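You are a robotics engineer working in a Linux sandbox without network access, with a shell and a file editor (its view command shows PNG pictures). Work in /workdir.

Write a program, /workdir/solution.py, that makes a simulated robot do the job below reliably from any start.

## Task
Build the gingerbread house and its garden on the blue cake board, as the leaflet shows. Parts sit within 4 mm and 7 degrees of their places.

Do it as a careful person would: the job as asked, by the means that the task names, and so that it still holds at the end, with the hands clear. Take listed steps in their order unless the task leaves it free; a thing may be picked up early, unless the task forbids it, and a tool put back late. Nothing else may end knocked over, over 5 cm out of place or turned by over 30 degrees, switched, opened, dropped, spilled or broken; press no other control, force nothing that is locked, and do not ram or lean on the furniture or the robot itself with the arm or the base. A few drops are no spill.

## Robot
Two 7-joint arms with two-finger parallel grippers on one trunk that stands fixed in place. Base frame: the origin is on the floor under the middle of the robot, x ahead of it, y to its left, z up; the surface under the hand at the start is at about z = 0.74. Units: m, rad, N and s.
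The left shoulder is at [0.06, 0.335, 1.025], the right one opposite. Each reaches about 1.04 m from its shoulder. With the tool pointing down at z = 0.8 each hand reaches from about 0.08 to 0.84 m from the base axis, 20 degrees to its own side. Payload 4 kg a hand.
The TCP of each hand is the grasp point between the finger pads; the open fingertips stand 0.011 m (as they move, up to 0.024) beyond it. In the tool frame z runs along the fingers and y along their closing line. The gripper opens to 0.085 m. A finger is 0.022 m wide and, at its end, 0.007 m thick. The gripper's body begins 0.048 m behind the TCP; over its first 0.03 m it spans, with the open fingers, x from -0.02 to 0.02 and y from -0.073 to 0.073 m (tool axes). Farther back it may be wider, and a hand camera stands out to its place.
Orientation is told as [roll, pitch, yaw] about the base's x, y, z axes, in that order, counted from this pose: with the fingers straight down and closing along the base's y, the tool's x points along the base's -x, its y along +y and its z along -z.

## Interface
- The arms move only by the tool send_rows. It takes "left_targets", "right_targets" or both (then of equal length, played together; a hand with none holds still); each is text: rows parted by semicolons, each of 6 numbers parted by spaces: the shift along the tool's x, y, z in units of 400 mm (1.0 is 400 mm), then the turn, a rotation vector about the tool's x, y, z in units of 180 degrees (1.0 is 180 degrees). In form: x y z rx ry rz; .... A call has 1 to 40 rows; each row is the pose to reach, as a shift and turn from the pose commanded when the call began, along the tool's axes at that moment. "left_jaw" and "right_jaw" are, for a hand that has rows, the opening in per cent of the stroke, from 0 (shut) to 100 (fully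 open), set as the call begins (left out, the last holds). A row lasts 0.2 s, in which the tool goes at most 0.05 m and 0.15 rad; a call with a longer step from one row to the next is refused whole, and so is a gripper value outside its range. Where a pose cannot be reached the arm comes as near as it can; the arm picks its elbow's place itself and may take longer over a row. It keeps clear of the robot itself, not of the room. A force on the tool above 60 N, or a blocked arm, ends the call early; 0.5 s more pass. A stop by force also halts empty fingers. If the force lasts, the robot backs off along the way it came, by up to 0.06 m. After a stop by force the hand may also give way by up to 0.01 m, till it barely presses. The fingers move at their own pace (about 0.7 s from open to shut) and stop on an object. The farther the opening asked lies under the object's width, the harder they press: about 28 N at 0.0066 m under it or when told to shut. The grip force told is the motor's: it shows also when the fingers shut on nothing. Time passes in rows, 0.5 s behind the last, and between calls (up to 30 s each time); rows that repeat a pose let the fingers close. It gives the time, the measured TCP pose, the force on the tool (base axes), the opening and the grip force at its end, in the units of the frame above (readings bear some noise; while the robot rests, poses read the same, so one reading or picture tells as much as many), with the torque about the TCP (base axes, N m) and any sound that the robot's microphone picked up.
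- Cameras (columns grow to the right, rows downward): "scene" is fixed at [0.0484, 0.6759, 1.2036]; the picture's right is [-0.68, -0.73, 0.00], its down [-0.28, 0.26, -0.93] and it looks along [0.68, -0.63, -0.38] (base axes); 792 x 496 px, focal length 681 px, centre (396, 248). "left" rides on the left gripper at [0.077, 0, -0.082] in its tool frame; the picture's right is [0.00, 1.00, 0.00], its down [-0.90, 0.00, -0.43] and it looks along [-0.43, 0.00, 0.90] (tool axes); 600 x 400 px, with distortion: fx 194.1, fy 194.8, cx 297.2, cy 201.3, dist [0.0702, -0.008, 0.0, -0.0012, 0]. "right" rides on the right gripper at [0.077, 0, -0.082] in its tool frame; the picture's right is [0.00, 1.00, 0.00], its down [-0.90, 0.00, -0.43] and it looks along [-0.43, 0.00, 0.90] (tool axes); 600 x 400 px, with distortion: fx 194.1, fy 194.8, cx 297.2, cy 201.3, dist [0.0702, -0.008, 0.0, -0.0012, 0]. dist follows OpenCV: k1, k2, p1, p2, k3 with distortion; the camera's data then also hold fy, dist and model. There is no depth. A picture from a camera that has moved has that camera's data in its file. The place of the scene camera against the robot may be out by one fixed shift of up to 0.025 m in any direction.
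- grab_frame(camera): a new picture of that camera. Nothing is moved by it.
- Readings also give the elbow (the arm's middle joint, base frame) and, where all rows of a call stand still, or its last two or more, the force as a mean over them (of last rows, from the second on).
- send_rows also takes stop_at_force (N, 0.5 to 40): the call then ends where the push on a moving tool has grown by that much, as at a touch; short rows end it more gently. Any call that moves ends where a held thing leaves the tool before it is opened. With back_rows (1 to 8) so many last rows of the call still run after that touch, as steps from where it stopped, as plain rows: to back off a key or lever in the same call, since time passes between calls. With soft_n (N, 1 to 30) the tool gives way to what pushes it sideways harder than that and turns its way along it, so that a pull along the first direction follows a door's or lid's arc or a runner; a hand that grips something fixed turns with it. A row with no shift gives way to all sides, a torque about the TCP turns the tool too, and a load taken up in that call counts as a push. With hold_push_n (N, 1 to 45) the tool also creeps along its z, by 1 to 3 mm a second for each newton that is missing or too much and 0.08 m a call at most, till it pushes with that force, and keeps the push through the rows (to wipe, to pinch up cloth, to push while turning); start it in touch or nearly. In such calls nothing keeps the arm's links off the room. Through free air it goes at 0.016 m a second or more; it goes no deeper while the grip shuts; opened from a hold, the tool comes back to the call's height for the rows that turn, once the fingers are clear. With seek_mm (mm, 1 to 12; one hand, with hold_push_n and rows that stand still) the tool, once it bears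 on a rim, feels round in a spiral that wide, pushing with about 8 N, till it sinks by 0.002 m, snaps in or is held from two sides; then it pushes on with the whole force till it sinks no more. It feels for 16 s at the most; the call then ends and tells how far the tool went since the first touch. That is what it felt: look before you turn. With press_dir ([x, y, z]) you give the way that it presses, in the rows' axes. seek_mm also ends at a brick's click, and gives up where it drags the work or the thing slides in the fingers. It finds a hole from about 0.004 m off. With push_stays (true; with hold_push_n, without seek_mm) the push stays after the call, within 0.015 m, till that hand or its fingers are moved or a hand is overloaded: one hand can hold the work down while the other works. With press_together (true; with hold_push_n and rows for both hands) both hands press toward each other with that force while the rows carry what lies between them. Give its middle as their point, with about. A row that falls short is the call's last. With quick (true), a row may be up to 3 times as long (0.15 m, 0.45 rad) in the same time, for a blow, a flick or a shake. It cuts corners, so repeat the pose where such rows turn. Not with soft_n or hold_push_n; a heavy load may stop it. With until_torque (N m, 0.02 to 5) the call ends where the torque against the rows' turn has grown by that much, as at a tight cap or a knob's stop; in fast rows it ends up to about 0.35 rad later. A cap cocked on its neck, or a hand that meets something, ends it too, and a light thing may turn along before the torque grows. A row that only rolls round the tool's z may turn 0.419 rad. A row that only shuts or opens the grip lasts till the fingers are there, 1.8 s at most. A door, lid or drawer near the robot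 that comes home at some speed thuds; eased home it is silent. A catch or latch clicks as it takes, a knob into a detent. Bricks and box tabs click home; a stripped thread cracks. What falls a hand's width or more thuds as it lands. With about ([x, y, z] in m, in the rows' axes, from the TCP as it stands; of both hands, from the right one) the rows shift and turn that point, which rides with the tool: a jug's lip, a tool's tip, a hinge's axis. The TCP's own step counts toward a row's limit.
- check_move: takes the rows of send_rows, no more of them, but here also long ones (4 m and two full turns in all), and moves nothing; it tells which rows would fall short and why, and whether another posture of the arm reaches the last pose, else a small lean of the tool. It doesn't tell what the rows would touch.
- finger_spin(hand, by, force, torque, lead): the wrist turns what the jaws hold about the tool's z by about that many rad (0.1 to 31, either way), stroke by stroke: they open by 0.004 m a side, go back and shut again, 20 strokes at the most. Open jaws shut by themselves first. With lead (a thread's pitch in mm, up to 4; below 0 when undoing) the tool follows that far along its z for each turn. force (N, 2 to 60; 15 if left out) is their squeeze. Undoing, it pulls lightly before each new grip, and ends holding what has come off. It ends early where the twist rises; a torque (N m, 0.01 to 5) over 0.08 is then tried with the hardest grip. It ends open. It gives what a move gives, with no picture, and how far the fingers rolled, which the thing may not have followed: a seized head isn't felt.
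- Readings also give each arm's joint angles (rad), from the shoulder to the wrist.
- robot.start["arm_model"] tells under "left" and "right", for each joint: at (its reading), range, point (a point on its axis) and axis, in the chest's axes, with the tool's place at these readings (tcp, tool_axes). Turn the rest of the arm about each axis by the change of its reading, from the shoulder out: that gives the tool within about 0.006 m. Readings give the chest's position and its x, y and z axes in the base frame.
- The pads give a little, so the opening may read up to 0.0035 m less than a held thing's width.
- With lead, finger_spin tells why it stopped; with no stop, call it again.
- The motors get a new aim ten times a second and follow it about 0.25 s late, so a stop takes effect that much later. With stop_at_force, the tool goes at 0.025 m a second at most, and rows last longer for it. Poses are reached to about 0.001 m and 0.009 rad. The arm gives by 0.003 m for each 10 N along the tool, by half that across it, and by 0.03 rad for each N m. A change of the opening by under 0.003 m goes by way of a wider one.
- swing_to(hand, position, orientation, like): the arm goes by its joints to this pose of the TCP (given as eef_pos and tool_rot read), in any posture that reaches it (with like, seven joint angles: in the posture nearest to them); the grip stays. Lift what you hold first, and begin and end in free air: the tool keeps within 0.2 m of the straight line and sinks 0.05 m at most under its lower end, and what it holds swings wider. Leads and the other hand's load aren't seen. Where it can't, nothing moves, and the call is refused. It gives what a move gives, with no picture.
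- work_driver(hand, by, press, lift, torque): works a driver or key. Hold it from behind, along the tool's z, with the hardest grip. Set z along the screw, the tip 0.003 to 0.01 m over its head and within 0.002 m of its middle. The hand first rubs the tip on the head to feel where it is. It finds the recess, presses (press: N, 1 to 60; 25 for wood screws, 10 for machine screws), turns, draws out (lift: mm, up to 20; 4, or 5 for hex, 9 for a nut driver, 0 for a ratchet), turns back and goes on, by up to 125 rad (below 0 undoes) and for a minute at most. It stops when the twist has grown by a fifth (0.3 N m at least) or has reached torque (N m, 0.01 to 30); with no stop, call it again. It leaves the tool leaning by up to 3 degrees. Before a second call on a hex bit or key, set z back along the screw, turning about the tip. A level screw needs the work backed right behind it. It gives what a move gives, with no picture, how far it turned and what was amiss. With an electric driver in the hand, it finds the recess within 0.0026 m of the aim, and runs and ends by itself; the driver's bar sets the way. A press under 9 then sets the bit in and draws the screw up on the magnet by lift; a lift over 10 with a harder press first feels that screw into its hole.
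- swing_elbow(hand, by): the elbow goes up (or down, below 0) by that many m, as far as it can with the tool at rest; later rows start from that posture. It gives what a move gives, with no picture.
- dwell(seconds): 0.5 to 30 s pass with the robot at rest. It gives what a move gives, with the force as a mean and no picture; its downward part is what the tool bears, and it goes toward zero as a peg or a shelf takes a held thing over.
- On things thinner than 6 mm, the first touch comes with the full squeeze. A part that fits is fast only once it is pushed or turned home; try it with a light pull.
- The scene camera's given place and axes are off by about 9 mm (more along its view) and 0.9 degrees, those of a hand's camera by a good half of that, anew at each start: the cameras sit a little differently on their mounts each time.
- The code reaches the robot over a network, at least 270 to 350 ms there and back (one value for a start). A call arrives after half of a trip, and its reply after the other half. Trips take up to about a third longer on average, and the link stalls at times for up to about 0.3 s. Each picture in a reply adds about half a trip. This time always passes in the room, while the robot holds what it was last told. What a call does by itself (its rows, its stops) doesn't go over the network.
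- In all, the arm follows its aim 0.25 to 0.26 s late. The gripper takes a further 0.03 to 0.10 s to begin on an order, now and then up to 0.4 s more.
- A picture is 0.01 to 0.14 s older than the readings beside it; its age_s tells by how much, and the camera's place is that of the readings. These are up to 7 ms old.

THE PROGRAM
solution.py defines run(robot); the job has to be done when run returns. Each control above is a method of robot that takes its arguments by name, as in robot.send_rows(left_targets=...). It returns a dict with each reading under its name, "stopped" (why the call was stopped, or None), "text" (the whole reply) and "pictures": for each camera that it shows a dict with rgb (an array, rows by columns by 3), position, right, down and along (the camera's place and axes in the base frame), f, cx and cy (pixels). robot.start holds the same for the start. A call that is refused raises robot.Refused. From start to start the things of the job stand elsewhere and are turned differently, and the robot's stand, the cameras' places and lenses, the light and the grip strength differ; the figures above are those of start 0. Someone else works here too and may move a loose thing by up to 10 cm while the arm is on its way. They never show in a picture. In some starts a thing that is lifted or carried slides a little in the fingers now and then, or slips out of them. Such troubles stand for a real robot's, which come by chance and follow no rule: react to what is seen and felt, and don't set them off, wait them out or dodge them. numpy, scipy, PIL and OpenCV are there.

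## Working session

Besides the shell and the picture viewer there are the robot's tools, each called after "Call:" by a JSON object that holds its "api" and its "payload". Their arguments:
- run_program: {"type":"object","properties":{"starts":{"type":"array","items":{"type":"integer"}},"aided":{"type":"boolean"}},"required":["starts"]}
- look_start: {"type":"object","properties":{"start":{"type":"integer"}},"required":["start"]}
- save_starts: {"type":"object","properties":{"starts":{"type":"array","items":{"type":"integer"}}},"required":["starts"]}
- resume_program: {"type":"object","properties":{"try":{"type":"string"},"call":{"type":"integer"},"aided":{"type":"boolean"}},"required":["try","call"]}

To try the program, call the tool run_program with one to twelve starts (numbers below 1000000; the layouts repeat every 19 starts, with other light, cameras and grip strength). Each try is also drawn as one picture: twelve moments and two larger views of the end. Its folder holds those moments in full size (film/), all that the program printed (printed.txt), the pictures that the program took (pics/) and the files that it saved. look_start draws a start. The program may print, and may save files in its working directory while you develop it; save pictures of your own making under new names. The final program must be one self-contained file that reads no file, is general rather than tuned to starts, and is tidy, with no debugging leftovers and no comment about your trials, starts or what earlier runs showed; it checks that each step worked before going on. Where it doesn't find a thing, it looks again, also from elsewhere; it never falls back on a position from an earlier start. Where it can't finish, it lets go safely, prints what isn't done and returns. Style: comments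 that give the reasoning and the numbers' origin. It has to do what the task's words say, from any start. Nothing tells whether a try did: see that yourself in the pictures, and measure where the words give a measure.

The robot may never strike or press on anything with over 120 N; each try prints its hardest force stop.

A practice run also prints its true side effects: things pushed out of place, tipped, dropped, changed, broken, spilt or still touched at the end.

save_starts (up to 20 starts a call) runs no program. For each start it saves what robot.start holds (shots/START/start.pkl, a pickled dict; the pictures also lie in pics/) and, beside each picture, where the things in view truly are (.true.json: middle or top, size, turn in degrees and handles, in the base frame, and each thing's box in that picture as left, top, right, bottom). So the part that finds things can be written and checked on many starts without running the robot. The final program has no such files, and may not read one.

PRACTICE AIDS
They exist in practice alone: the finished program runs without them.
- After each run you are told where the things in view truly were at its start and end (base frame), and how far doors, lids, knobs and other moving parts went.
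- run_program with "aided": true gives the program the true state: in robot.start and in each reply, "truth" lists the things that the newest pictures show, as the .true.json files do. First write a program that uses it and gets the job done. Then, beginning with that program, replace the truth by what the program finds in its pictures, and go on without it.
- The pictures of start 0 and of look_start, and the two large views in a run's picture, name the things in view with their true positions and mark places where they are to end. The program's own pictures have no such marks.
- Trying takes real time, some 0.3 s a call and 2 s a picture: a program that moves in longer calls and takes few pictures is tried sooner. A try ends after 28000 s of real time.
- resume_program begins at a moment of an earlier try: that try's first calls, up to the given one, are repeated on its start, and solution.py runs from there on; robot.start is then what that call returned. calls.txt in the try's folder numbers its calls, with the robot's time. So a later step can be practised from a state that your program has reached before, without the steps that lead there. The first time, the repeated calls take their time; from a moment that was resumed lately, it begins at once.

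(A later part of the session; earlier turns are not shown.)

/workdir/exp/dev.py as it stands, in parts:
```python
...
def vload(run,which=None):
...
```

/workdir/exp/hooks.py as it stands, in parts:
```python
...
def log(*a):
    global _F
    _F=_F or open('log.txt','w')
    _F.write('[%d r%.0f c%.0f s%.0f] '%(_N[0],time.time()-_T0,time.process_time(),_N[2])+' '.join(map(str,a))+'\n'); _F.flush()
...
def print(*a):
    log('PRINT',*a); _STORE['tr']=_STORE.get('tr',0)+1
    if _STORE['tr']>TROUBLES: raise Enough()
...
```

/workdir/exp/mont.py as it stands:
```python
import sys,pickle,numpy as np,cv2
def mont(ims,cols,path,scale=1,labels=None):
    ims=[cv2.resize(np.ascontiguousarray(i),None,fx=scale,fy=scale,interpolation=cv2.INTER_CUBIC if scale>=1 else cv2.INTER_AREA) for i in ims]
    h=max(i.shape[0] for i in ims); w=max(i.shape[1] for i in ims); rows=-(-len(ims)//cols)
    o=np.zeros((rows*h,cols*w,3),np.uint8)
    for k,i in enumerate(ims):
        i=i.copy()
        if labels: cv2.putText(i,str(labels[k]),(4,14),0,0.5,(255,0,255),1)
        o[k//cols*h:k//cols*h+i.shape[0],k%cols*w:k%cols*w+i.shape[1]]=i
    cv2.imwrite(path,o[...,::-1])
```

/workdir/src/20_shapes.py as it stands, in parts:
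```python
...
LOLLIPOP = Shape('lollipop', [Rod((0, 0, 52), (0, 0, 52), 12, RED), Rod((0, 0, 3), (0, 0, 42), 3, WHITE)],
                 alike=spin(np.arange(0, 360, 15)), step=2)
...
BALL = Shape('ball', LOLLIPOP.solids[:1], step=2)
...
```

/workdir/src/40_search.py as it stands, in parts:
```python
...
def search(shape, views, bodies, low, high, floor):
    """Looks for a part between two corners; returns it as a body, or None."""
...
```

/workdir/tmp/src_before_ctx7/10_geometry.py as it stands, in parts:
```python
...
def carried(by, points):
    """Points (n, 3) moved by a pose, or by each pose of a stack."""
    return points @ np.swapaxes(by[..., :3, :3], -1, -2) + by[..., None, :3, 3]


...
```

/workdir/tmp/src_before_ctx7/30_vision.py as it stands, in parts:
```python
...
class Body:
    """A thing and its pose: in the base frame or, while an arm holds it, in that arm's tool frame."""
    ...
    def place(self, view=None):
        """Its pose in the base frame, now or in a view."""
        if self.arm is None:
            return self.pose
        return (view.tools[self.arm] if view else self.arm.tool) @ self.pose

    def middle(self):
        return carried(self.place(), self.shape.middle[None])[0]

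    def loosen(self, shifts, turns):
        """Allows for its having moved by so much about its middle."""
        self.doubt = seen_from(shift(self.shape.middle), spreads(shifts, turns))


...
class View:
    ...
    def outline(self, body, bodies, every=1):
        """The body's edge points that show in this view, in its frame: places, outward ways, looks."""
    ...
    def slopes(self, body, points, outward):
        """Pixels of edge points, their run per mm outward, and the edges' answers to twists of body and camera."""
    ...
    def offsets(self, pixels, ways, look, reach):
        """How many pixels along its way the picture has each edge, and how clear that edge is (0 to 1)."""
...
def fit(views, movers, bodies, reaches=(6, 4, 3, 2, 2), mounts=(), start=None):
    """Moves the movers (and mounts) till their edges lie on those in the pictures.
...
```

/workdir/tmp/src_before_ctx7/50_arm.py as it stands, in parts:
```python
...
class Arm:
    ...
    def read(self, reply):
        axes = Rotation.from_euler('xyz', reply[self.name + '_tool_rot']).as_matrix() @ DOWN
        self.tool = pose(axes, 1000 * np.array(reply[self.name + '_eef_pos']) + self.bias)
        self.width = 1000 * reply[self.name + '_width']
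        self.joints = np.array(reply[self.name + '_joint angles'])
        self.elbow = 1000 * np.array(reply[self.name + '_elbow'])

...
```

```bash
cd /workdir; sed -n 231,440p src/80_job*; cat exp/hooks.py
```

```text
        if np.any(eye.room(eye.tool[None], [], self.table, 1, busy) < MARGINS / 2):
            self.park(eye)
        arm.settle(above)
        self.lower(arm, tool, 1.5 if exact else 40)
        try:
            if exact:
                self.confirm(arm, place, busy)
        except Trouble:
            arm.line(above, 4)
            raise
        if exact and body.shape is LOLLIPOP:
            # A push of 3 mm at the ball tips it. So the stick is first freed of the board, and the
            # fingers open just enough to let it drop between them.
            arm.line(shift(1.5 * Z) @ arm.aim)
            self.let_go(arm, 3.3)
        else:
            self.let_go(arm)
        body.loosen(1.2, .03)
        views = [eye.picture(), arm.picture()]
        self.follow(self.board, views)
        self.audit(views)
        if not measure(body, views, self.bodies) or blur_of(body.shape, body.doubt) > 1.5 or exact and self.misfit(body, place) > .6:
            body.loosen(1.5, .04)
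            self.inspect(arm, body, .7, views)
        if exact and self.misfit(body, place) > .9:
            raise Trouble(f'the {body.shape.name} does not sit', body.middle())

    def confirm(self, arm, place, busy):
        """Makes sure that the part in the hand has gone home, and has not just turned in the fingers."""
        body, eye = arm.held, arm.other
        self.expect_slide(arm)
        known, views = (body.pose, body.doubt), [eye.picture(), arm.picture()]
        self.follow(self.board, views)
        if not measure(body, views, self.bodies) or blur_of(body.shape, body.doubt) > 2:
            body.pose, body.doubt = known
            self.inspect(eye, body, 1.4, views, busy)
        if self.misfit(body, place) > .75 or blur_of(body.shape, body.doubt) > 2.5 + self.failures:
            raise Trouble(f'the {body.shape.name} did not go home')

    def lower(self, arm, tool, beyond):
        """Lowers the held part to where the tool is at this pose, or so many mm beyond, till it touches.

        The last 3 mm go so slowly that the arm's lag adds only 4 N.
        """
        entry = headroom(arm.held.shape, tool @ arm.held.pose, self.things(), self.table, 2.5)
        for height, step, force in ((entry, 4, 7), (3, 2.5, 7), (-beyond, 1, 4)):
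            if height <= entry and arm.line(shift(height * Z) @ tool, step, stop_at_force=force):
                return

    def bring(self, bodies, place, exact=True):
        """The next move in bringing one of these like parts to a place: picking up, handing over or putting down."""
        shape, arm = bodies[0].shape, self.holder()
        goals = self.board.pose @ place @ shape.alike
        if not arm:
            return self.pick(bodies, goals)
        direct = self.landing(arm, goals)[0] + 2 * self.attempts
        if direct > 2 * HANDOVER + 1:
            meeting = Meeting(shape, inv(arm.held.pose), arm.width)
            cost, k, _ = self.choose(shape, {arm.other: meeting}, self.sites(shape, goals, arm.held))
            if cost + HANDOVER < min(direct, AIMLESS):
                return self.hand_over(arm, meeting.grips[k], meeting.widths[k])
        self.attempts += 1
        if direct > AIMLESS / 2 and exact:      # it is put down, to be taken up in another way
            place, exact = self.aside(arm.held), False
        self.put(arm, place, exact)

    def aside(self, body):
        """A free place beside the board where a part can rest, if it is held then as it lies in the hand."""
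        shape, count = body.shape, 400
        tilts = {ROOF: [90], LOLLIPOP: [79]}.get(shape, [0, 0, 90])
        poses = spin(RANDOM.uniform(0, 360, count)) @ spin(RANDOM.choice(tilts, count), X)
        poses = shift(self.spots(count) - np.outer(carried(poses, shape.skin)[..., 2].min(1), Z)) @ poses
        poses = poses[gap(shape, poses, self.things(body), every=3) >= 15]
        poses = poses[np.argsort([gap(gripper(40), frame(-Z, X, at[:3, 3] + 30 * Z)[None], self.things(body), every=9)[0] < 15
                                  for at in poses], kind='stable')][:25]
        if not len(poses):
            raise Trouble(f'there is no room to put the {shape.name} aside')
        costs = [self.landing(body.arm, at @ shape.alike)[0] if body.arm else 0 for at in poses] - 2 * poses[:, 2, 2]
        return inv(self.board.pose) @ poses[np.argmin(costs)]

    def blocker(self, shape, at, but):
        """The part that must go first so that a shape can sink to this pose or rise from it; None if there is none."""
        column = shift(np.outer(np.arange(2, 100, 4), Z)) @ at
        for body in sorted(self.parts(), key=lambda body: -body.middle()[2]):
            loose = body.seat is None
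            there = body.pose if loose else self.board.pose @ body.seat
            if body not in but and gap(shape, column, [(body.shape, there)]).min() < (0 if loose else -2.5):
                return self.blocker(body.shape, there, [*but, body]) or body
        return None

    def draw_board(self):
        """Draws the empty board nearer if it is so far that a hand would have to lean into the house.

        That begins with places 770 mm ahead. The board goes by 40 mm at most, to stay within 5 cm of where it stood.
        """
        board = self.board
        gaps = gap(BOARD, shift(np.outer(np.arange(0, -41, -5), X)) @ board.pose, self.things(board))
        way = 5 * np.cumprod(gaps[1:] > min(gaps[0] - 1, 5)).sum()
        if way > 10 and max((board.pose @ place)[0, 3] for step in STEPS for _, place in step) > 770:
            # The fingers pinch a wall's two rows of beads, 18.6 mm across, with their lowest corner 1 mm above the board.
            grips = [place @ shift((1 + 11 * abs(np.sin(np.radians(lean)))) * Z) @ spin(lean, Y) @ frame(-Z, x, fingertip(20) * Z)
                     for _, place in STEPS[0] for lean in (0, -10, 10, -20, 20) for x in (X, -X)]
            arm, grip = min(itertools.product(self.arms, grips),
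                            key=lambda pair: pair[0].strain(backed(board.pose @ pair[1], [0, 1])).max())
            self.park(arm.other)
            self.take(arm, board, grip, 18.6)
            try:
                self.drawn = True
                arm.line(shift(-way * X) @ arm.aim, 4, stop_at_force=20)
            finally:
                self.let_go(arm)
            self.recount(board.middle())

    def advance(self):
        """Makes the next move; returns False when all parts sit."""
        places = sum(self.open_places(), [])
        if len(places) < self.fewest:
            self.fewest, self.failures = len(places), 0
        if not places:
            return False
        self.unwind()
        if not self.drawn and self.failures < 3:
            self.draw_board()
        self.drawn = True
        (shape, place), arm = places[0], self.holder()
        strays = [body for body in self.parts() if body.seat is None and self.over(self.board, self.board.pose, body.middle(), 10)]
        likes = [arm.held] if arm else [body for body in strays if body.shape is shape][:1]
        likes = likes or [body for body in self.parts() if body.shape is shape and body.seat is None]
        if not likes:
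            raise Trouble(f'no {shape.name} is in sight', self.board.middle())
        obstacle = self.blocker(shape, self.board.pose @ place, likes)
        if not arm:
            obstacle = (self.blocker(shape, likes[0].pose, likes[:1]) or obstacle
                        or next((body for body in strays if body.shape is not shape), None))
        if arm and (obstacle or arm.held.shape is not shape):
            self.bring(likes, self.aside(arm.held), exact=False)
        elif obstacle:
            self.bring([obstacle], self.aside(obstacle), exact=False)
        else:
            self.bring(likes, place)
        return True

    def recover(self, trouble):
        """Finds out how things stand after a trouble."""
        for arm in self.arms:
            if arm.held:
                body, arm.held = arm.held, None
                arm.jaws(0)     # so that the fingers have had time to shut, if they are empty
                if arm.width > 3:
                    arm.held = body
                else:
                    self.bodies.remove(body)
        self.unwind()
        if trouble.point is not None or self.missing():
            self.recount(self.board.middle() if trouble.point is None else trouble.point)

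    def build(self):
        """Goes on till a last look shows all parts seated, or till too much has failed in a row."""
        trouble, checked = None, False
        while self.failures < 14:
            try:
                if not self.known:
                    self.explore()
                elif trouble:
                    self.recover(trouble)
                trouble = None
                if self.advance():
                    checked = False
                    self.failures += .2     # so that moves which lead nowhere come to an end too
                elif checked:
                    return
                else:
                    self.recount(self.board.middle())
                    checked = True
            except Exception as error:      # a sum that fails must not leave a part in the hand either
                print(f'Trouble: {error}.')
                trouble = error if isinstance(error, Trouble) else Trouble(str(error))
                self.failures += 1

    def finish(self):
        """Puts down what is still held, takes both hands away and tells what is not done."""
        for arm in self.arms:
            for _ in range(3):
                with suppress(Trouble):
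                    if arm.held:
                        self.put(arm, self.aside(arm.held), exact=False)
            with suppress(Trouble):
                if arm.held:    # with no way to a free place, it is set on whatever is below
                    arm.line(shift((self.table - arm.tool[2, 3]) * Z) @ arm.tool, 3, stop_at_force=4)
                    self.let_go(arm)
        for arm in self.arms * 2:
            with suppress(Trouble):
                self.park(arm)
        names = [shape.name for step in (self.open_places() if self.known else STEPS) for shape, _ in step]
        print('Not in place: ' + ', '.join(names) + '.' if names else 'All parts sit in their places.')


def run(robot):
    job = Job(robot)
    job.build()
    job.finish()
# ---- practice hooks
import time, pickle, os, traceback, resource, functools
np.set_printoptions(suppress=True,linewidth=220,precision=2)
_F=None; _T0=time.time(); _N=[0,0,0.]; _STORE={}
def log(*a):
    global _F
    _F=_F or open('log.txt','w')
    _F.write('[%d r%.0f c%.0f s%.0f] '%(_N[0],time.time()-_T0,time.process_time(),_N[2])+' '.join(map(str,a))+'\n'); _F.flush()
class Enough(BaseException): pass
def print(*a):
    log('PRINT',*a); _STORE['tr']=_STORE.get('tr',0)+1
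    if _STORE['tr']>TROUBLES: raise Enough()
TROUBLES,MINUTES=14,100
def ps(m): return '%s z%s x%s'%(m[:3,3].round(1),m[:3,2],m[:3,0])
def tw(m): return (twist(m)*np.repeat((1,57.3),3)).round(1)
def _chk(h,k):
    j=_STORE['job']; a=j.arms[h=='right']; P=a.aim@untwist(np.array([x.split() for x in k[h+'_targets'].split(';')],float)*np.repeat((400,np.pi),3))
    log('ROOM',a.room(P,j.things(),j.table).round().T.tolist(),'elbow off',[norm(x.elbow-x.bones(x.tool)[0]).round() for x in j.arms],a.joints)
    pickle.dump((h,P,[(x.tool,x.joints,x.elbow) for x in j.arms]),open('chk%d.pkl'%_N[0],'wb'))
class Spy:
    def __init__(s,r): s.r=r; s.start=r.start; s.Refused=r.Refused
    def __getattr__(s,n):
        def f(**k):
            if time.time()-_T0>60*MINUTES: raise Enough()
            r=getattr(s.r,n)(**k); _N[0]+=1; _N[2]=r.get('time',_N[2])
            h=k.get('hand') or k.get('camera') or ('left' if 'left_targets' in k else 'right')
            if n=='grab_frame': _STORE['truth']=r.get('truth')
            elif n=='check_move':
                if str(r.get(h+' hand would fall short')).startswith('row'): log('CHECK',r['text']); _chk(h,k)
            else:
                snd=[l for l in r['text'].split('\n') if 'sound' in l.lower() or 'thud' in l]
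                log('   .',n,h,str(k.get(h+'_targets','')).count(';')+1,{a:np.round(b,2).tolist() for a,b in k.items() if 'targets' not in a and a!='hand'} or '',np.array(r[h+'_eef_pos'])*1000,'q',np.array(r[h+'_joint angles']),'F',r[h+'_ft_force'],'w',r[h+'_width'],(r['stopped'] or '')[-150:],snd or '')
            return r
        return f
_pic=Arm.picture
def _picture(s):
    v=_pic(s); v.n=_N[1]; _N[1]+=1
    pickle.dump(dict(arm=s.name,tools={a.name:t for a,t in v.tools.items()},widths={a.name:a.width for a in v.tools},rgb=v.rgb,mounts={a.name:a.mount.pose for a in v.tools},white=np.nanmedian(s.whites,axis=0),truth=_STORE.get('truth'),
        bodies=snap()),open('v%03d.pkl'%v.n,'wb'))
    log('  pic',v.n,s.name); return v
Arm.picture=_picture
def snap():
    j=_STORE['job']; return [(b.shape.name,b.pose,b.arm and b.arm.name,b.shape.box) for b in j.bodies]
def save_state():
    j=_STORE['job']
    pickle.dump(dict(bodies=snap(),doubts=[b.doubt for b in j.bodies],table=j.table,mounts={a.name:a.mount.pose for a in j.arms},whites={a.name:a.whites for a in j.arms},bias={a.name:a.bias for a in j.arms},n=list(_N),lens=_STORE['lens']),open('state%04d.pkl'%_N[0],'wb'))
def begin(robot,cls,state=None):
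    r=Spy(robot)
    if state:
        p=pickle.load(open(state,'rb')); r.start=dict(r.start); r.start['pictures']=p['lens']; r.start.setdefault('chest position',[0,0,1.025]); _N[:]=p['n']
    j=_STORE['job']=cls(r); _STORE['lens']={h:{k:(v if k!='rgb' else np.zeros((400,600,0))) for k,v in r.start['pictures'][h].items()} for h in('left','right')}
    pickle.dump(_STORE['lens'],open('lens.pkl','wb'))
    if state:
        A={a.name:a for a in j.arms}; named={s.name:s for s in PARTS+[BOARD,RACK,TRAY]}
        for h,a in A.items(): a.mount.pose=p['mounts'][h]; a.whites=p['whites'][h]; a.bias=p['bias'][h]; a.read(r.start)
        for (name,at,arm,box),d in zip(p['bodies'],p['doubts']):
            b=leaflet(at,box[1,1]) if name=='leaflet' else Body(named[name],at,d)
            if arm: b.arm=A[arm]; A[arm].held=b
            j.bodies.append(b)
        j.board=j.bodies[0]; j.table=p['table']; j.known=True
    return j
def finish():
    j=_STORE['job']
    log('SEATS',[(b.shape.name[:6],round(float(j.misfit(b,b.seat)),2)) for b in j.parts() if b.seat is not None])
    log('END; open',[s.name for s,_ in sum(j.open_places(),[])],'memory MB',resource.getrusage(0).ru_maxrss//1024); pickle.dump(dict(bodies=snap(),table=j.table,mounts={a.name:a.mount.pose for a in j.arms}),open('end.pkl','wb'))
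def wrap(cls,name,show=lambda a,r:'',before=None):
    f=getattr(cls,name) if cls else globals()[name]
    def g(*a,**k):
        t=time.process_time()
        if before: before(a)
        r=f(*a,**k)
        m=show(a,r)
        if m is not None: log(name,*(m if isinstance(m,tuple) else (m,)),'(%.1fs)'%(time.process_time()-t))
        return r
    setattr(cls,name,g) if cls else globals().__setitem__(name,g)
wrap(None,'search',lambda a,r:(a[0].name,r and ps(r.pose)))
wrap(None,'search_base',lambda a,r:(a[0].name,r and ps(r.pose)))
wrap(None,'find_leaflet',lambda a,r:(len(a[0]),r and (ps(r.pose),r.shape.box[1,1])))
wrap(Scene,'calibrate',lambda a,r:(r,ps(a[0].board.pose),[twist(inv(MOUNT)@x.mount.pose)*np.repeat((1,1000),3) for x in a[0].arms]))
wrap(Arm,'route',lambda a,r:None if r else (a[0].name,'NONE',ps(a[1])))
wrap(None,'fit',lambda a,r:_STORE.__setitem__('fit',r))
wrap(None,'measure',lambda a,r:(a[0].shape.name,r,[v.n for v in a[1]],'moved',tw(inv(_STORE['was'])@a[0].pose),'blur %.2f'%blur_of(a[0].shape,a[0].doubt),'fit %d %.2f'%_STORE['fit'][0],'credit %.2f %d'%credit(a[0],a[1],a[2])),lambda a:_STORE.__setitem__('was',a[0].pose))
wrap(Scene,'follow',lambda a,r:(a[1].shape.name,r,[v.n for v in a[2]],'moved',tw(inv(_STORE['was'])@a[1].pose),np.array(_STORE['fit']).ravel()),lambda a:_STORE.__setitem__('was',a[1].pose))
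def _aud(a):
    c=[(credit(b,a[1],a[0].bodies),b.shape.name) for b in a[0].parts()]; c=[(n,round(float(x),2),int(y)) for (x,y),n in c if x<.15 and y>100]
    if c: log('audit',[v.n for v in a[1]],c)
wrap(Scene,'audit',lambda a,r:None,_aud)
wrap(Job,'choose',lambda a,r:(a[1].name,'%.1f'%r[0],r[2].name))
wrap(Job,'take',lambda a,r:('got %.1f'%a[1].width),lambda a:log('TAKE',a[1].name,a[2].shape.name,'w%.1f'%a[4],'at',a[3][:3,3].round(),'z',a[3][:3,2],'y',a[3][:3,1].round(1),'lean %.0f'%np.degrees(np.arccos(-(a[2].place()@a[3])[2,2])),'wider',a[5:6],'HANDOVER' if a[2].arm else '',a[2].middle().round()))
def _mis(a):
    j=a[0]; b=a[1].held
    if b.arm is a[1] and b.shape is not BOARD:
        pl=min((p for st in STEPS for s,p in st if s is b.shape),key=lambda p:j.misfit(b,p)); _STORE['put']=b,pl; log('RELEASE',b.shape.name,_err(j,b,pl))
def _err(j,b,pl):
    e=inv(j.board.pose@pl@b.shape.alike)@b.place(); e=e[np.argmin(norm(twist(e)[:,3:],axis=1))]; return '%.2f %s'%(j.misfit(b,pl),tw(e))
wrap(Job,'let_go',lambda a,r:None,_mis)
wrap(Job,'put',lambda a,r:None if a[1].held or not a[3] else ('SITS',_STORE['put'][0].shape.name,_err(a[0],*_STORE['put'])),lambda a:log('PUT',a[1].name,a[1].held.shape.name,a[2][:3,3]))
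wrap(Job,'advance',lambda a,r:None,lambda a:(a[0].arms[0].call('dwell',seconds=.5) if os.environ.get('X') else None,save_state()))
wrap(Job,'draw_board',lambda a,r:ps(a[0].board.pose))
wrap(Job,'aside',lambda a,r:(a[1].shape.name,ps(a[0].board.pose@r)))
wrap(Arm,'swing',lambda a,r:(a[0].name,a[0].joints))
wrap(Job,'recount',lambda a,r:'done',lambda a:log('RECOUNT',a[1].round()))
def run(robot,state=None):
    j=begin(robot,Job,state)
    try:
        j.build(); j.finish()
    except BaseException: log(traceback.format_exc())
    finish()
```

```bash
cd /workdir; cat exp/l4.py; echo ------; cat exp/l5.py; echo ------; cat exp/dev.py; echo -----; cat exp/ed.py; cat build.py; cat exp/lg.sh exp/rng.sh exp/raw.py
```

```text
"""replays logged lollipop measurements: l4.py run [first last]"""
exec(open('exp/dev.py').read())
import re
run=sys.argv[1]; lo,hi=(int(x) for x in sys.argv[2:4]) if len(sys.argv)>2 else (0,9999)
L=[l for l in open(f'runs/{run}/log.txt') if 'measure lollipop' in l]
sets=[]
for l in L:
    ns=eval(re.search(r'(True|False) (\[[^]]*\])',l)[2])
    if ns and lo<=max(ns)<=hi and ns not in sets: sets.append(ns)
A,V=vload(run,{n for s in sets for n in s}); ims=[];labs=[]
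_ss=stick_scores; S=[]
def stick_scores(*a):
    r=_ss(*a); S.append(r); return r
for ns in sets:
    vs=[V[n] for n in ns]; last=V[max(ns)]; B=[Body(b.shape,b.pose,b.doubt) for b in last.bodies]
    for b,o in zip(B,last.bodies): b.arm=o.arm
    ls=[b for b in B if b.shape is LOLLIPOP]
    if not ls: continue
    b=min(ls,key=lambda b:(b.arm is None,norm(carried(b.place(last),b.shape.middle[None])[0]-last.tools[last.arm][:3,3])))
    if b.arm: b.doubt=seen_from(inv(b.pose)@shift((0,0,16)),spreads((4,1,4),(.06,.12,.06)))
    else: b.loosen(2,.04)
    was=b.pose; S.clear(); t=time.time(); ok=measure(b,vs,B); k=carried(b.place(last),LOLLIPOP.keys); d=carried(inv(was)@b.pose,LOLLIPOP.keys)-LOLLIPOP.keys
    print(ns,'held' if b.arm else '',ok,'foot moved',d[0].round(1),'ball',d[1].round(1),'blur %.1f'%blur_of(b.shape,b.doubt),'dir',unit(k[0]-k[1]),'scores',S and np.round([S[0][0],S[0].max(),S[-1].max()]),'final %.0f'%_ss(vs,b,[o for o in B if o is not b],-Z[None])[0],'%.1fs'%(time.time()-t))
    im=cv2.resize(last.rgb,None,fx=3,fy=3,interpolation=cv2.INTER_CUBIC); q=carried(inv(last.camera),k); px=((last.pixels(q)[0]+.5)*3).astype(int)
    cv2.line(im,tuple(px[0].tolist()),tuple(px[1].tolist()),(0,200,0) if ok else (255,0,255),1); r=int(3*194*55/norm(q[1])); x,y=px[1]
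    im=im[max(y-r,0):y+r,max(x-r,0):x+r]
    if im.size: ims.append(fitto(im,200,200)); labs.append(str(max(ns)))
mont(ims[:36],6,'tmp/o.png',labels=labs[:36])
------
exec(open('exp/dev.py').read())
A,V=vload('014_start32',[125,127,131,133,137]); ims=[]
for n,v in V.items():
    o=min([b for b in v.bodies if b.shape is LOLLIPOP],key=lambda b:norm(b.middle()-(389,-317,753)))
    b=Body(BALL,o.pose); b.loosen(2,.04); r=fit([v],[b],[],(6,4,3,2,2)); R=resid(v,b); P,O,K=v.outline(b,[b]); px,w,J,_=v.slopes(b,P,O); off,cl=v.offsets(px,w,K,3)
    print(n,r,'clear',np.percentile(cl,[25,50,75]),'off',np.percentile(off,[10,50,90]),'white',v.arm.whites[-1],'credit',credit(b,[v],[]))
    k=len(px)//3; print(np.array([np.r_[v.rgb[int(y+.5),int(x+.5)],v.looks[RED,int(y+.5),int(x+.5)]] for x,y in px[k]+np.arange(-5,4)[:,None]*w[k]]).T)
    x,y=px.mean(0).astype(int); ims+=[fitto(draw(v,[b],[],6,pad=6),300,300),fitto(np.dstack([v.looks[RED,y-35:y+35,x-35:x+35]]*3),300,300)]
mont(ims,4,'tmp/o.png')
------
"""offline helpers: loads src/*.py into this namespace"""
import glob,pickle,sys,time,os
for f in sorted(glob.glob('/workdir/src/*.py')): exec(compile(open(f).read(),f,'exec'))
sys.path.insert(0,'/workdir/exp')
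from mont import mont
np.set_printoptions(suppress=True,linewidth=200,precision=2)
class FakeArm:
    def __init__(s,name,lens): s.name=name; s.lens=lens; s.whites=[]; s.mount=Body(None,MOUNT,spreads((6,6,9),.012)); s.side=1 if name=='left' else -1
def tool_of(l,h): return pose(Rotation.from_euler('xyz',l[h+'_tool_rot']).as_matrix()@np.diag([-1,1,-1]),np.array(l[h+'_eef_pos'])*1000)
def load(run,usecam=1):
    L=pickle.load(open(f'/workdir/runs/{run}/log.pkl','rb'))
    A={h:FakeArm(h,L['start']['pictures'][h]) for h in('left','right')}
    V=[]
    for l in L['log']:
        if l['cam']=='scene': continue
        p=l['reply']['pictures'][l['cam']]; tools={A[h]:tool_of(l['last'],h) for h in A}
        c=pose(np.array([p['right'],p['down'],p['along']]).T,np.array(p['position'])*1000)@inv(MOUNT)
        if usecam==1: tools[A[l['cam']]]=c
        if usecam==2: tools[A[l['cam']]][:3,:3]=c[:3,:3]
        v=View(A[l['cam']],tools,{A[h]:l['last'][h+'_width']*1000 for h in A},p['rgb']); v.arm.whites.append(white_of(v.rgb)); v.tag=l['tag']; v.given=c; V.append(v)
    return A,V,L['start']['truth']
def draw(v,movers,bodies=(),scale=3,crop=True,reach=2,pad=15):
    im=cv2.resize(v.rgb,None,fx=scale,fy=scale,interpolation=cv2.INTER_CUBIC); allp=[]
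    for b in movers:
        P,O,K=v.outline(b,list({*bodies,*movers}))
        if not len(P): continue
        px,w,_,_=v.slopes(b,P,O); off,cl=v.offsets(px,w,K,reach); allp.append(px)
        for p,o,c,wi in zip(px,off,cl,w):
            q=tuple(np.round((p+.5)*scale-.5).astype(int).tolist())
            cv2.circle(im,q,1,(0,255,0) if c>.3 and abs(o)<1 else (0,255,255) if c>.3 else (255,0,255),-1)
    if crop and allp:
        a=np.vstack(allp); lo=np.maximum(a.min(0)-pad,0).astype(int)*scale; hi=(a.max(0)+pad).astype(int)*scale; im=im[lo[1]:hi[1],lo[0]:hi[0]]
    return im
def fitto(im,w,h):
    s=min(w/im.shape[1],h/im.shape[0]); return cv2.resize(im,None,fx=s,fy=s,interpolation=cv2.INTER_AREA if s<1 else cv2.INTER_CUBIC)
def ortho(v,at,ur,vr,res,step=10):
    U,W=np.meshgrid(np.arange(*ur,res),np.arange(vr[1],vr[0],-res))
    uv=v.pixels(carried(inv(v.camera)@at,np.stack([U,W,0*U],-1)))[0].astype(np.float32)
    im=cv2.remap(v.rgb,uv[...,0],uv[...,1],cv2.INTER_CUBIC)
    for a in range(-(-ur[0]//step)*step,ur[1],step):
        x=round((a-ur[0])/res)
        if a%(2*step)==0: cv2.putText(im,str(a),(x-10,10),0,.35,(0,0,255),1)
        for b in range(-(-vr[0]//step)*step,vr[1],step):
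            y=round((vr[1]-b)/res); cv2.circle(im,(x,y),1,(255,0,255) if (a%50 or b%50) else (0,255,0),-1)
    for b in range(-(-vr[0]//(2*step))*2*step,vr[1],2*step): cv2.putText(im,str(b),(0,round((vr[1]-b)/res)+4),0,.35,(0,0,255),1)
    return im
def tpose(t): return shift(np.array(t['centre'])*1000)@spin(t['yaw'])
def cal(run):
    A,V,T=load(run); bp,M=pickle.load(open('/workdir/tmp/cal.pkl','rb'))[run,1]
    for h in A: A[h].mount.pose=M[h]
    return A,V,T,Body(BOARD,bp)
def resid(v,b,bodies=(),reach=2):
    P,O,K=v.outline(b,list({*bodies,b}))
    if not len(P): return np.zeros((0,9))
    px,w,J,_=v.slopes(b,P,O); off,cl=v.offsets(px,w,K,reach); sc=norm(J[:,:3],axis=1)
    return np.c_[P,O,K,off/sc,sc][(cl>.3)&(np.abs(off)<1.6)]
SH={'gingerbread wall':WALL,'gingerbread door gable':DOOR,'gingerbread window gable':WINDOW,'forked tree half':FORKED,'pointed tree half':POINTED,'gingerbread fence':FENCE,'gingerbread gate':GATE}
def plates(T): return [Body(SH[t['name']],tpose(t)@shift((0,0,-SH[t['name']].box[1,2]/2)),spreads(3,.03)) for t in T if t['name'] in SH]
def racks(T):
    w=sorted([t for t in T if t['name']=='gingerbread wall'],key=lambda t:t['centre'][0])[0]; g=[t for t in T if 'gate' in t['name']][0]
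    return [Body(RACK,tpose(w)@shift((0,0,-28))),Body(TRAY,tpose(g)@shift((0,0,-22.5)))]
NAMED={s.name:s for s in PARTS+[BOARD,RACK,TRAY]}
class FakeRobot:
    def __init__(s,lens):
        s.start={'pictures':lens,'chest position':[0,0,1.025]}
        for h,sd in(('left',1),('right',-1)):
            s.start.update({h+'_tool_rot':[0,0,0],h+'_eef_pos':[.4,.47*sd,1.],h+'_width':.085,h+'_joint angles':[0]*7,h+'_elbow':[0,0,0]})
def bodies_of(snap,A):
    out=[]
    for name,at,arm,box in snap:
        if name=='leaflet': b=leaflet(at,box[1,1])
        elif name in NAMED: b=Body(NAMED[name],at,spreads(3,.03))
        else: continue
        b.arm=A.get(arm); out.append(b)
    return out
def vload(run,which=None):
    d=glob.glob(f'/workdir/runs/{run}')[0]; R=FakeRobot(pickle.load(open(d+'/lens.pkl','rb')))
    A={h:Arm(R,h) for h in('left','right')}; A['left'].other=A['right']; A['right'].other=A['left']
    F=sorted(glob.glob(d+'/v[0-9]*.pkl')); V={}
    last=pickle.load(open(F[-1],'rb')); mounts=pickle.load(open(d+'/end.pkl','rb'))['mounts'] if os.path.exists(d+'/end.pkl') else last['mounts']
    for h in A: A[h].mount.pose=mounts[h]
    for f in F:
        n=int(os.path.basename(f)[1:-4])
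        if which is not None and n not in which: continue
        p=pickle.load(open(f,'rb')); v=View(A[p['arm']],{A[h]:t for h,t in p['tools'].items()},{A[h]:w for h,w in p['widths'].items()},p['rgb'])
        v.arm.whites.append(p['white']); v.n=n; v.truth=p['truth']; v.bodies=bodies_of(p['bodies'],A); V[n]=v
    return A,V
def wload(run,A,name='end.pkl'):
    p=pickle.load(open(f'/workdir/runs/{run}/{name}','rb')); return bodies_of(p['bodies'] if isinstance(p,dict) else p,A)
-----
def sub(f,a,b,n=1):
    f=[g for g in __import__('glob').glob('/workdir/src/*.py') if f in g][0] if '/' not in f else f
    s=open(f).read(); assert s.count(a)>=1,(f,a); open(f,'w').write(s.replace(a,b) if n==0 else s.replace(a,b,n))
def between(f,a,b,new):
    f=[g for g in __import__('glob').glob('/workdir/src/*.py') if f in g][0] if '/' not in f else f
    s=open(f).read(); i=s.index(a); j=s.index(b,i+1) if b else len(s); open(f,'w').write(s[:i]+new+s[j:])
import glob,sys
s=''.join(open(f).read() for f in sorted(glob.glob('/workdir/src/*.py')))
for f in sys.argv[1:]: s+='\n\n'+open(f).read()
compile(s,'solution.py','exec'); open('/workdir/solution.py','w').write(s); print(len(s.splitlines()),'lines')
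#!/bin/bash
# lg.sh run [pattern]
grep -v -E '^\[[^]]*\]    \. |\]   pic ' /workdir/runs/$1/log.txt | grep -E "${2:-.}" | sed -e 's/np\.float64//g; s/np\.True_/T/g; s/np\.False_/F/g; s/  */ /g; s/\[ /[/g' | cut -c1-${W:-190}
#!/bin/bash
# rng.sh run from to [exclude]
awk -F'[][ ]' -v a=$2 -v b=$3 '$2>=a && $2<=b' /workdir/runs/$1/log.txt | sed -e 's/np\.float64//g; s/  */ /g; s/ q \[[^]]*\]//; s/ r[0-9]* c[0-9]* / /; s/\[ /[/g; s/send_rows //; s/stop_at_force/saf/; s/; the commanded pose is now the measured one//' | grep -v -E "swing_elbow|${4:-XXXX}" | cut -c1-${W:-200}
"""raw.py run:n[:x,y,z[:size]] ... : raw pictures, cropped round a point"""
exec(open('exp/dev.py').read())
ims=[]
for a in sys.argv[1:]:
    p=a.split(':'); A,V=vload(p[0],[int(p[1])]); v=V[int(p[1])]; im=v.rgb
    if len(p)>2:
        q=carried(inv(v.camera),np.array([eval(p[2])],float)); u=v.pixels(q)[0][0]; r=int(float(p[3]) if len(p)>3 else 70)*194/norm(q)*1.2; r=int(r)
        x,y=u.astype(int); im=im[max(y-r,0):y+r,max(x-r,0):x+r]
    ims.append(fitto(im,int(os.environ.get('S',400)),400))
mont(ims,3,'tmp/o.png',labels=[a.split(':')[1] for a in sys.argv[1:]])
```

```bash
cd /workdir; for r in 21 36 32 26 20 23 25; do echo == $r; W=150 exp/lg.sh 014_start$r 'PRINT|END' | head -18; done
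```

```text
== 21
[157 r727 c117 s245] PRINT Trouble: the fingers shut to 0.0 mm on the cake board, not 18.6.
[209 r816 c125 s318] PRINT Trouble: the fingers shut to 0.1 mm on the cake board, not 18.6.
[260 r927 c137 s393] PRINT Trouble: the fingers shut to 0.0 mm on the cake board, not 18.6.
[761 r2082 c267 s1176] PRINT Trouble: the pointed tree half has slipped in the left hand.
[843 r2277 c291 s1307] PRINT Trouble: no hand can take the forked tree half where it lies.
[882 r2344 c301 s1367] PRINT Trouble: no hand can take the forked tree half where it lies.
[901 r2388 c308 s1402] PRINT Trouble: no hand can take the forked tree half where it lies.
[920 r2425 c314 s1434] PRINT Trouble: no hand can take the forked tree half where it lies.
[945 r2470 c324 s1471] PRINT Trouble: no hand can take the forked tree half where it lies.
[964 r2504 c329 s1506] PRINT Trouble: no hand can take the forked tree half where it lies.
[991 r2549 c333 s1544] PRINT Trouble: no hand can take the forked tree half where it lies.
[1011 r2592 c341 s1577] PRINT Trouble: no hand can take the forked tree half where it lies.
[1048 r2642 c346 s1626] PRINT Trouble: no hand can take the forked tree half where it lies.
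[1069 r2680 c350 s1658] PRINT Trouble: no hand can take the forked tree half where it lies.
[1086 r2714 c357 s1685] PRINT Trouble: no hand can take the forked tree half where it lies.
[1086 r2714 c357 s1685] END; open ['forked tree half', 'pointed tree half', 'pointed tree half', 'lollipop', 'lollipop', 'fence', 'gate', 'fence'] mem
== 36
[164 r741 c111 s239] PRINT Trouble: the fingers shut to 0.2 mm on the cake board, not 18.6.
[209 r845 c128 s313] PRINT Trouble: the fingers shut to 0.0 mm on the cake board, not 18.6.
[250 r943 c140 s375] PRINT Trouble: the fingers shut to 0.0 mm on the cake board, not 18.6.
[542 r1663 c209 s816] PRINT Trouble: the forked tree half is no longer where it was.
[543 r1667 c209 s820] PRINT Trouble: the right hand finds no place to look from.
[909 r2379 c275 s1339] PRINT Trouble: the forked tree half is no longer where it was.
[1555 r3607 c364 s2236] PRINT Not in place: door gable, window gable, roof panel, roof panel, chimney, forked tree half, forked tree half, pointed tre
[1555 r3607 c364 s2236] END; open ['door gable', 'window gable', 'roof panel', 'roof panel', 'chimney', 'forked tree half', 'forked tree half', 'point
== 32
[289 r1200 c169 s466] PRINT Trouble: the door gable did not go home.
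[718 r2234 c290 s1147] PRINT Trouble: the lollipop is not seen where it should be.
[754 r2327 c313 s1217] PRINT Trouble: the lollipop is not seen where it should be.
[780 r2403 c334 s1271] PRINT Trouble: the lollipop is not seen where it should be.
[874 r2654 c383 s1437] PRINT Trouble: the lollipop is no longer where it was.
[956 r2816 c405 s1558] PRINT Trouble: the lollipop has turned so far in the fingers that the hand must come anew.
[990 r2909 c418 s1611] PRINT Trouble: the lollipop is not seen where it should be.
[1039 r3032 c432 s1685] PRINT Trouble: the lollipop is not seen where it should be.
[1091 r3166 c445 s1763] PRINT Trouble: the lollipop is not seen where it should be.
[1154 r3328 c466 s1855] PRINT Trouble: the lollipop is not where the hand was to take it.
[1229 r3494 c477 s1963] PRINT Trouble: the lollipop is not seen where it should be.
[1364 r3948 c596 s2230] PRINT Trouble: the lollipop is not seen where it should be.
[1410 r4055 c613 s2304] PRINT Trouble: the lollipop is not seen where it should be.
[1466 r4225 c633 s2397] PRINT Trouble: the lollipop is not seen where it should be.
[1502 r4353 c652 s2470] PRINT Trouble: the lollipop has slipped in the left hand.
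[1502 r4353 c652 s2470] END; open ['forked tree half', 'pointed tree half', 'lollipop', 'lollipop', 'fence', 'gate', 'fence'] memory MB 388
== 26
[586 r1865 c248 s946] PRINT Trouble: the pointed tree half has slipped in the left hand.
[669 r2062 c271 s1078] PRINT Trouble: no hand can take the pointed tree half where it lies.
[692 r2103 c278 s1112] PRINT Trouble: no hand can take the pointed tree half where it lies.
[725 r2157 c285 s1161] PRINT Trouble: no hand can take the pointed tree half where it lies.
[740 r2188 c292 s1188] PRINT Trouble: no hand can take the pointed tree half where it lies.
[763 r2233 c298 s1226] PRINT Trouble: no hand can take the pointed tree half where it lies.
[778 r2265 c304 s1252] PRINT Trouble: no hand can take the pointed tree half where it lies.
[809 r2322 c313 s1299] PRINT Trouble: no hand can take the pointed tree half where it lies.
[824 r2355 c319 s1327] PRINT Trouble: no hand can take the pointed tree half where it lies.
[841 r2394 c324 s1356] PRINT Trouble: no hand can take the pointed tree half where it lies.
[871 r2447 c333 s1401] PRINT Trouble: no hand can take the pointed tree half where it lies.
[888 r2483 c342 s1432] PRINT Trouble: no hand can take the pointed tree half where it lies.
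[909 r2524 c348 s1469] PRINT Trouble: no hand can take the pointed tree half where it lies.
[928 r2569 c357 s1502] PRINT Trouble: no hand can take the pointed tree half where it lies.
[943 r2600 c360 s1530] PRINT Trouble: no hand can take the pointed tree half where it lies.
[943 r2600 c360 s1530] END; open ['pointed tree half', 'lollipop', 'lollipop', 'fence', 'gate', 'fence'] memory MB 358
== 20
[807 r2470 c309 s1318] PRINT Trouble: the lollipop did not go home.
[948 r2791 c347 s1541] PRINT Trouble: the gate has slipped in the left hand.
[1145 r3238 c396 s1856] PRINT All parts sit in their places.
[1145 r3238 c396 s1856] END; open [] memory MB 374
== 23
[320 r1241 c171 s495] PRINT Trouble: the door gable did not go home.
[817 r2418 c296 s1253] PRINT Trouble: the lollipop does not sit.
[926 r2650 c327 s1423] PRINT Trouble: the lollipop does not sit.
[1292 r3511 c419 s1985] PRINT All parts sit in their places.
[1292 r3511 c419 s1985] END; open [] memory MB 377
== 25
[779 r2367 c303 s1209] PRINT Trouble: the lollipop does not sit.
[906 r2658 c333 s1406] PRINT Trouble: the lollipop does not sit.
[1006 r2897 c354 s1555] PRINT Trouble: the lollipop did not go home.
[1247 r3482 c410 s1926] PRINT Trouble: the gate did not go home.
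[1403 r3805 c448 s2161] PRINT All parts sit in their places.
[1403 r3805 c448 s2161] END; open [] memory MB 358
```

```bash
cd /workdir; export OMP_NUM_THREADS=1 OPENBLAS_NUM_THREADS=1; cat > exp/l6.py <<'E'
exec(open('exp/dev.py').read())
import re
for run in sys.argv[1:]:
    L=[l for l in open(f'runs/{run}/log.txt') if 'measure lollipop' in l]; sets=[]
    for l in L:
        ns=eval(re.search(r'(True|False) (\[[^]]*\])',l)[2])
        if len(ns)>1 and ns not in sets: sets.append(ns)
    sets=sets[::max(1,len(sets)//8)]
    A,V=vload(run,{n for s in sets for n in s})
    for ns in sets:
        vs=[V[n] for n in ns]; last=V[max(ns)]; B=last.bodies
        ls=[b for b in B if b.shape is LOLLIPOP]
        if not ls: continue
        o=min(ls,key=lambda b:(b.arm is None,norm(carried(b.place(last),b.shape.middle[None])[0]-last.tools[last.arm][:3,3])))
        b=Body(BALL,o.pose); b.arm=o.arm; b.loosen(4,.01); others=[x for x in B if x is not o]
        r=fit(vs,[b],others,(6,4,3,3,3)); out=[]
        for v in vs:
            P,O,K=v.outline(b,others+[b])
            if len(P)<4: continue
            px,w,J,_=v.slopes(b,P,O); off,cl=v.offsets(px,w,K,3); sc=norm(J[:,:3],axis=1)
            if (cl>.3).sum()>3: out.append('%d: n%d %.1fpx %.1fmm'%(v.n,(cl>.3).sum(),np.median(off[cl>.3]),np.median((off/sc)[cl>.3])))
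        print(run[4:],'held' if o.arm else '',carried(b.place(last),LOLLIPOP.keys)[1].round(),'share %.2f'%r[0][1],out)
E
python exp/l6.py 014_start32 014_start20 014_start23
```

```text
start32  [ 408. -313.  752.] share 0.51 ['125: n78 -1.0px -0.7mm', '126: n76 -1.1px -0.8mm']
start32  [ 408. -313.  752.] share 0.94 ['136: n78 -0.8px -0.8mm', '134: n80 -0.9px -1.1mm', '135: n66 -0.6px -0.9mm']
start32  [ 457. -357.  753.] share 0.44 ['144: n78 -0.9px -1.0mm', '145: n78 -1.1px -0.9mm']
start32 held [653.  52. 805.] share 0.75 ['152: n66 -0.6px -0.5mm', '153: n54 -0.2px -0.2mm', '154: n48 -0.5px -0.3mm', '155: n50 -0.7px -0.5mm']
start32 held [651.  52. 847.] share 0.64 ['166: n56 -0.3px -0.2mm', '167: n16 -0.2px -0.1mm', '168: n46 0.1px 0.0mm', '169: n56 -1.0px -0.7mm']
start32 held [ 460. -309.  835.] share 0.38 ['177: n56 -0.8px -0.5mm', '179: n6 -0.2px -0.1mm', '180: n22 -0.2px -0.1mm']
start32 held [417. 353. 825.] share 0.37 ['191: n56 -1.2px -0.7mm', '192: n30 -0.2px -0.1mm', '193: n20 -0.1px -0.1mm']
start32 held [ 490. -271.  837.] share 0.35 ['218: n52 -1.2px -0.7mm', '219: n14 -0.1px -0.0mm', '220: n16 0.2px 0.1mm']
start32 held [ 482. -208.  827.] share 0.63 ['231: n44 -0.4px -0.3mm', '229: n20 0.1px 0.1mm', '230: n68 -0.6px -0.7mm']
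start20 held [643. 187. 848.] share 0.62 ['121: n68 -0.9px -0.5mm', '122: n52 -0.2px -0.1mm']
start20 held [645. 190. 804.] share 0.63 ['124: n72 -1.0px -0.6mm', '125: n56 -0.3px -0.2mm']
start20 held [645. 190. 804.] share 0.73 ['124: n72 -1.0px -0.5mm', '125: n58 -0.3px -0.2mm', '126: n52 -0.3px -0.2mm', '127: n54 -0.4px -0.2mm']
start20  [644. 190. 804.] share 0.78 ['128: n76 -0.1px -0.0mm', '129: n76 -0.1px -0.0mm', '130: n80 -0.9px -0.4mm']
start20 held [614.  33. 845.] share 0.71 ['134: n48 -0.3px -0.2mm', '135: n34 -0.0px -0.0mm']
start20 held [614.  34. 813.] share 0.77 ['137: n56 -0.7px -0.4mm', '138: n48 0.1px 0.0mm']
start20 held [615.  32. 847.] share 0.49 ['139: n52 -0.1px -0.0mm', '140: n8 -0.1px -0.0mm', '141: n42 -0.9px -0.5mm']
start20 held [614.  32. 805.] share 0.49 ['142: n54 -0.6px -0.4mm', '143: n42 -0.1px -0.1mm', '144: n6 0.3px 0.2mm']
start20  [614.  32. 804.] share 0.84 ['145: n78 -0.7px -0.6mm', '146: n74 0.0px 0.0mm', '147: n78 -0.4px -0.2mm']
start20  [614.  31. 805.] share 0.61 ['164: n80 -0.7px -0.8mm', '165: n76 -0.4px -0.4mm']
start20  [643. 190. 805.] share 0.82 ['187: n76 -0.7px -1.0mm', '189: n76 0.0px 0.0mm']
start23  [ 525. -534.  752.] share 0.22 ['125: n78 -1.1px -0.7mm', '126: n76 -1.5px -0.7mm']
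start23  [533. -98. 804.] share 0.82 ['133: n80 -0.1px -0.1mm', '134: n70 -0.6px -0.6mm']
start23  [533. -98. 804.] share 0.90 ['138: n76 -0.0px -0.1mm', '139: n78 -0.8px -1.1mm']
start23 held [499.  60. 804.] share 0.63 ['144: n38 -0.1px -0.1mm', '145: n50 -0.4px -0.2mm']
start23  [494.  63. 804.] share 0.72 ['147: n78 -0.5px -0.2mm', '148: n74 -0.2px -0.2mm', '149: n80 -1.1px -0.5mm']
start23  [494.  64. 804.] share 0.94 ['153: n72 -0.1px -0.1mm', '154: n78 -0.3px -0.1mm', '155: n80 -0.5px -0.2mm']
start23 held [497.  62. 805.] share 0.54 ['161: n16 -0.1px -0.1mm', '162: n44 -0.3px -0.2mm']
start23 held [530. -95. 846.] share 0.66 ['201: n48 -0.2px -0.1mm', '203: n40 -0.1px -0.1mm']
start23  [496.  60. 804.] share 0.86 ['209: n78 -0.2px -0.1mm', '210: n78 -0.8px -1.0mm']
```

```bash
cd /workdir; export OMP_NUM_THREADS=1 OPENBLAS_NUM_THREADS=1; cat > exp/l7.py <<'E'
exec(open('exp/dev.py').read())
A,V=vload('014_start23',[125,126,147,149]); 
for n,v in V.items():
    o=min([b for b in v.bodies if b.shape is LOLLIPOP],key=lambda b:norm(b.middle()-((525,-534,752) if n<130 else (494,63,804))))
    b=Body(BALL,o.pose); b.loosen(2,.04); r=fit([V[n],V[{125:126,126:125,147:149,149:147}[n]]],[b],[],(6,4,3,2,2)); P,O,K=v.outline(b,[b]); px,w,J,_=v.slopes(b,P,O); off,cl=v.offsets(px,w,K,3)
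    st=np.arange(-5,5.1,1); u=(px[:,None]+st[:,None]*w[:,None]).astype(np.float32)
    c=cv2.remap(v.rgb.astype(np.float32),u,None,cv2.INTER_LINEAR)
    print(n,'px/mm %.2f'%norm(J[:,:3],axis=1).mean(),np.median(off)); print(np.median(c,0).T.round())
E
python exp/l7.py
```

```text
125 px/mm 1.63 -1.1175842951160768
[[174. 169. 164. 163. 167. 169. 169. 168. 170. 173. 176.]
 [ 20.  24.  37.  58.  89. 126. 149. 154. 159. 163. 165.]
 [ 22.  26.  33.  52.  82. 119. 141. 147. 151. 154. 156.]]
126 px/mm 2.04 -1.376423491521613
[[172. 167. 161. 160. 160. 155. 146. 140. 138. 139. 144.]
 [ 22.  27.  37.  56.  84. 106. 117. 122. 126. 128. 132.]
 [ 24.  27.  35.  52.  78.  99. 109. 113. 116. 119. 123.]]
147 px/mm 1.90 -0.4939716808932662
[[177. 173. 165. 154. 130. 101.  77.  59.  53.  50.  50.]
 [ 23.  22.  22.  35.  52.  53.  55.  60.  62.  64.  66.]
 [ 31.  33.  40.  48.  64.  83.  92.  99. 103. 104. 106.]]
149 px/mm 2.50 -1.0476509882903986
[[154. 153. 157. 157. 155. 149. 108.  88.  88.  92.  87.]
 [ 12.  13.  16.  38.  98. 124. 111. 111. 113. 112. 111.]
 [ 24.  25.  36.  55. 104. 148. 154. 157. 160. 160. 160.]]
```

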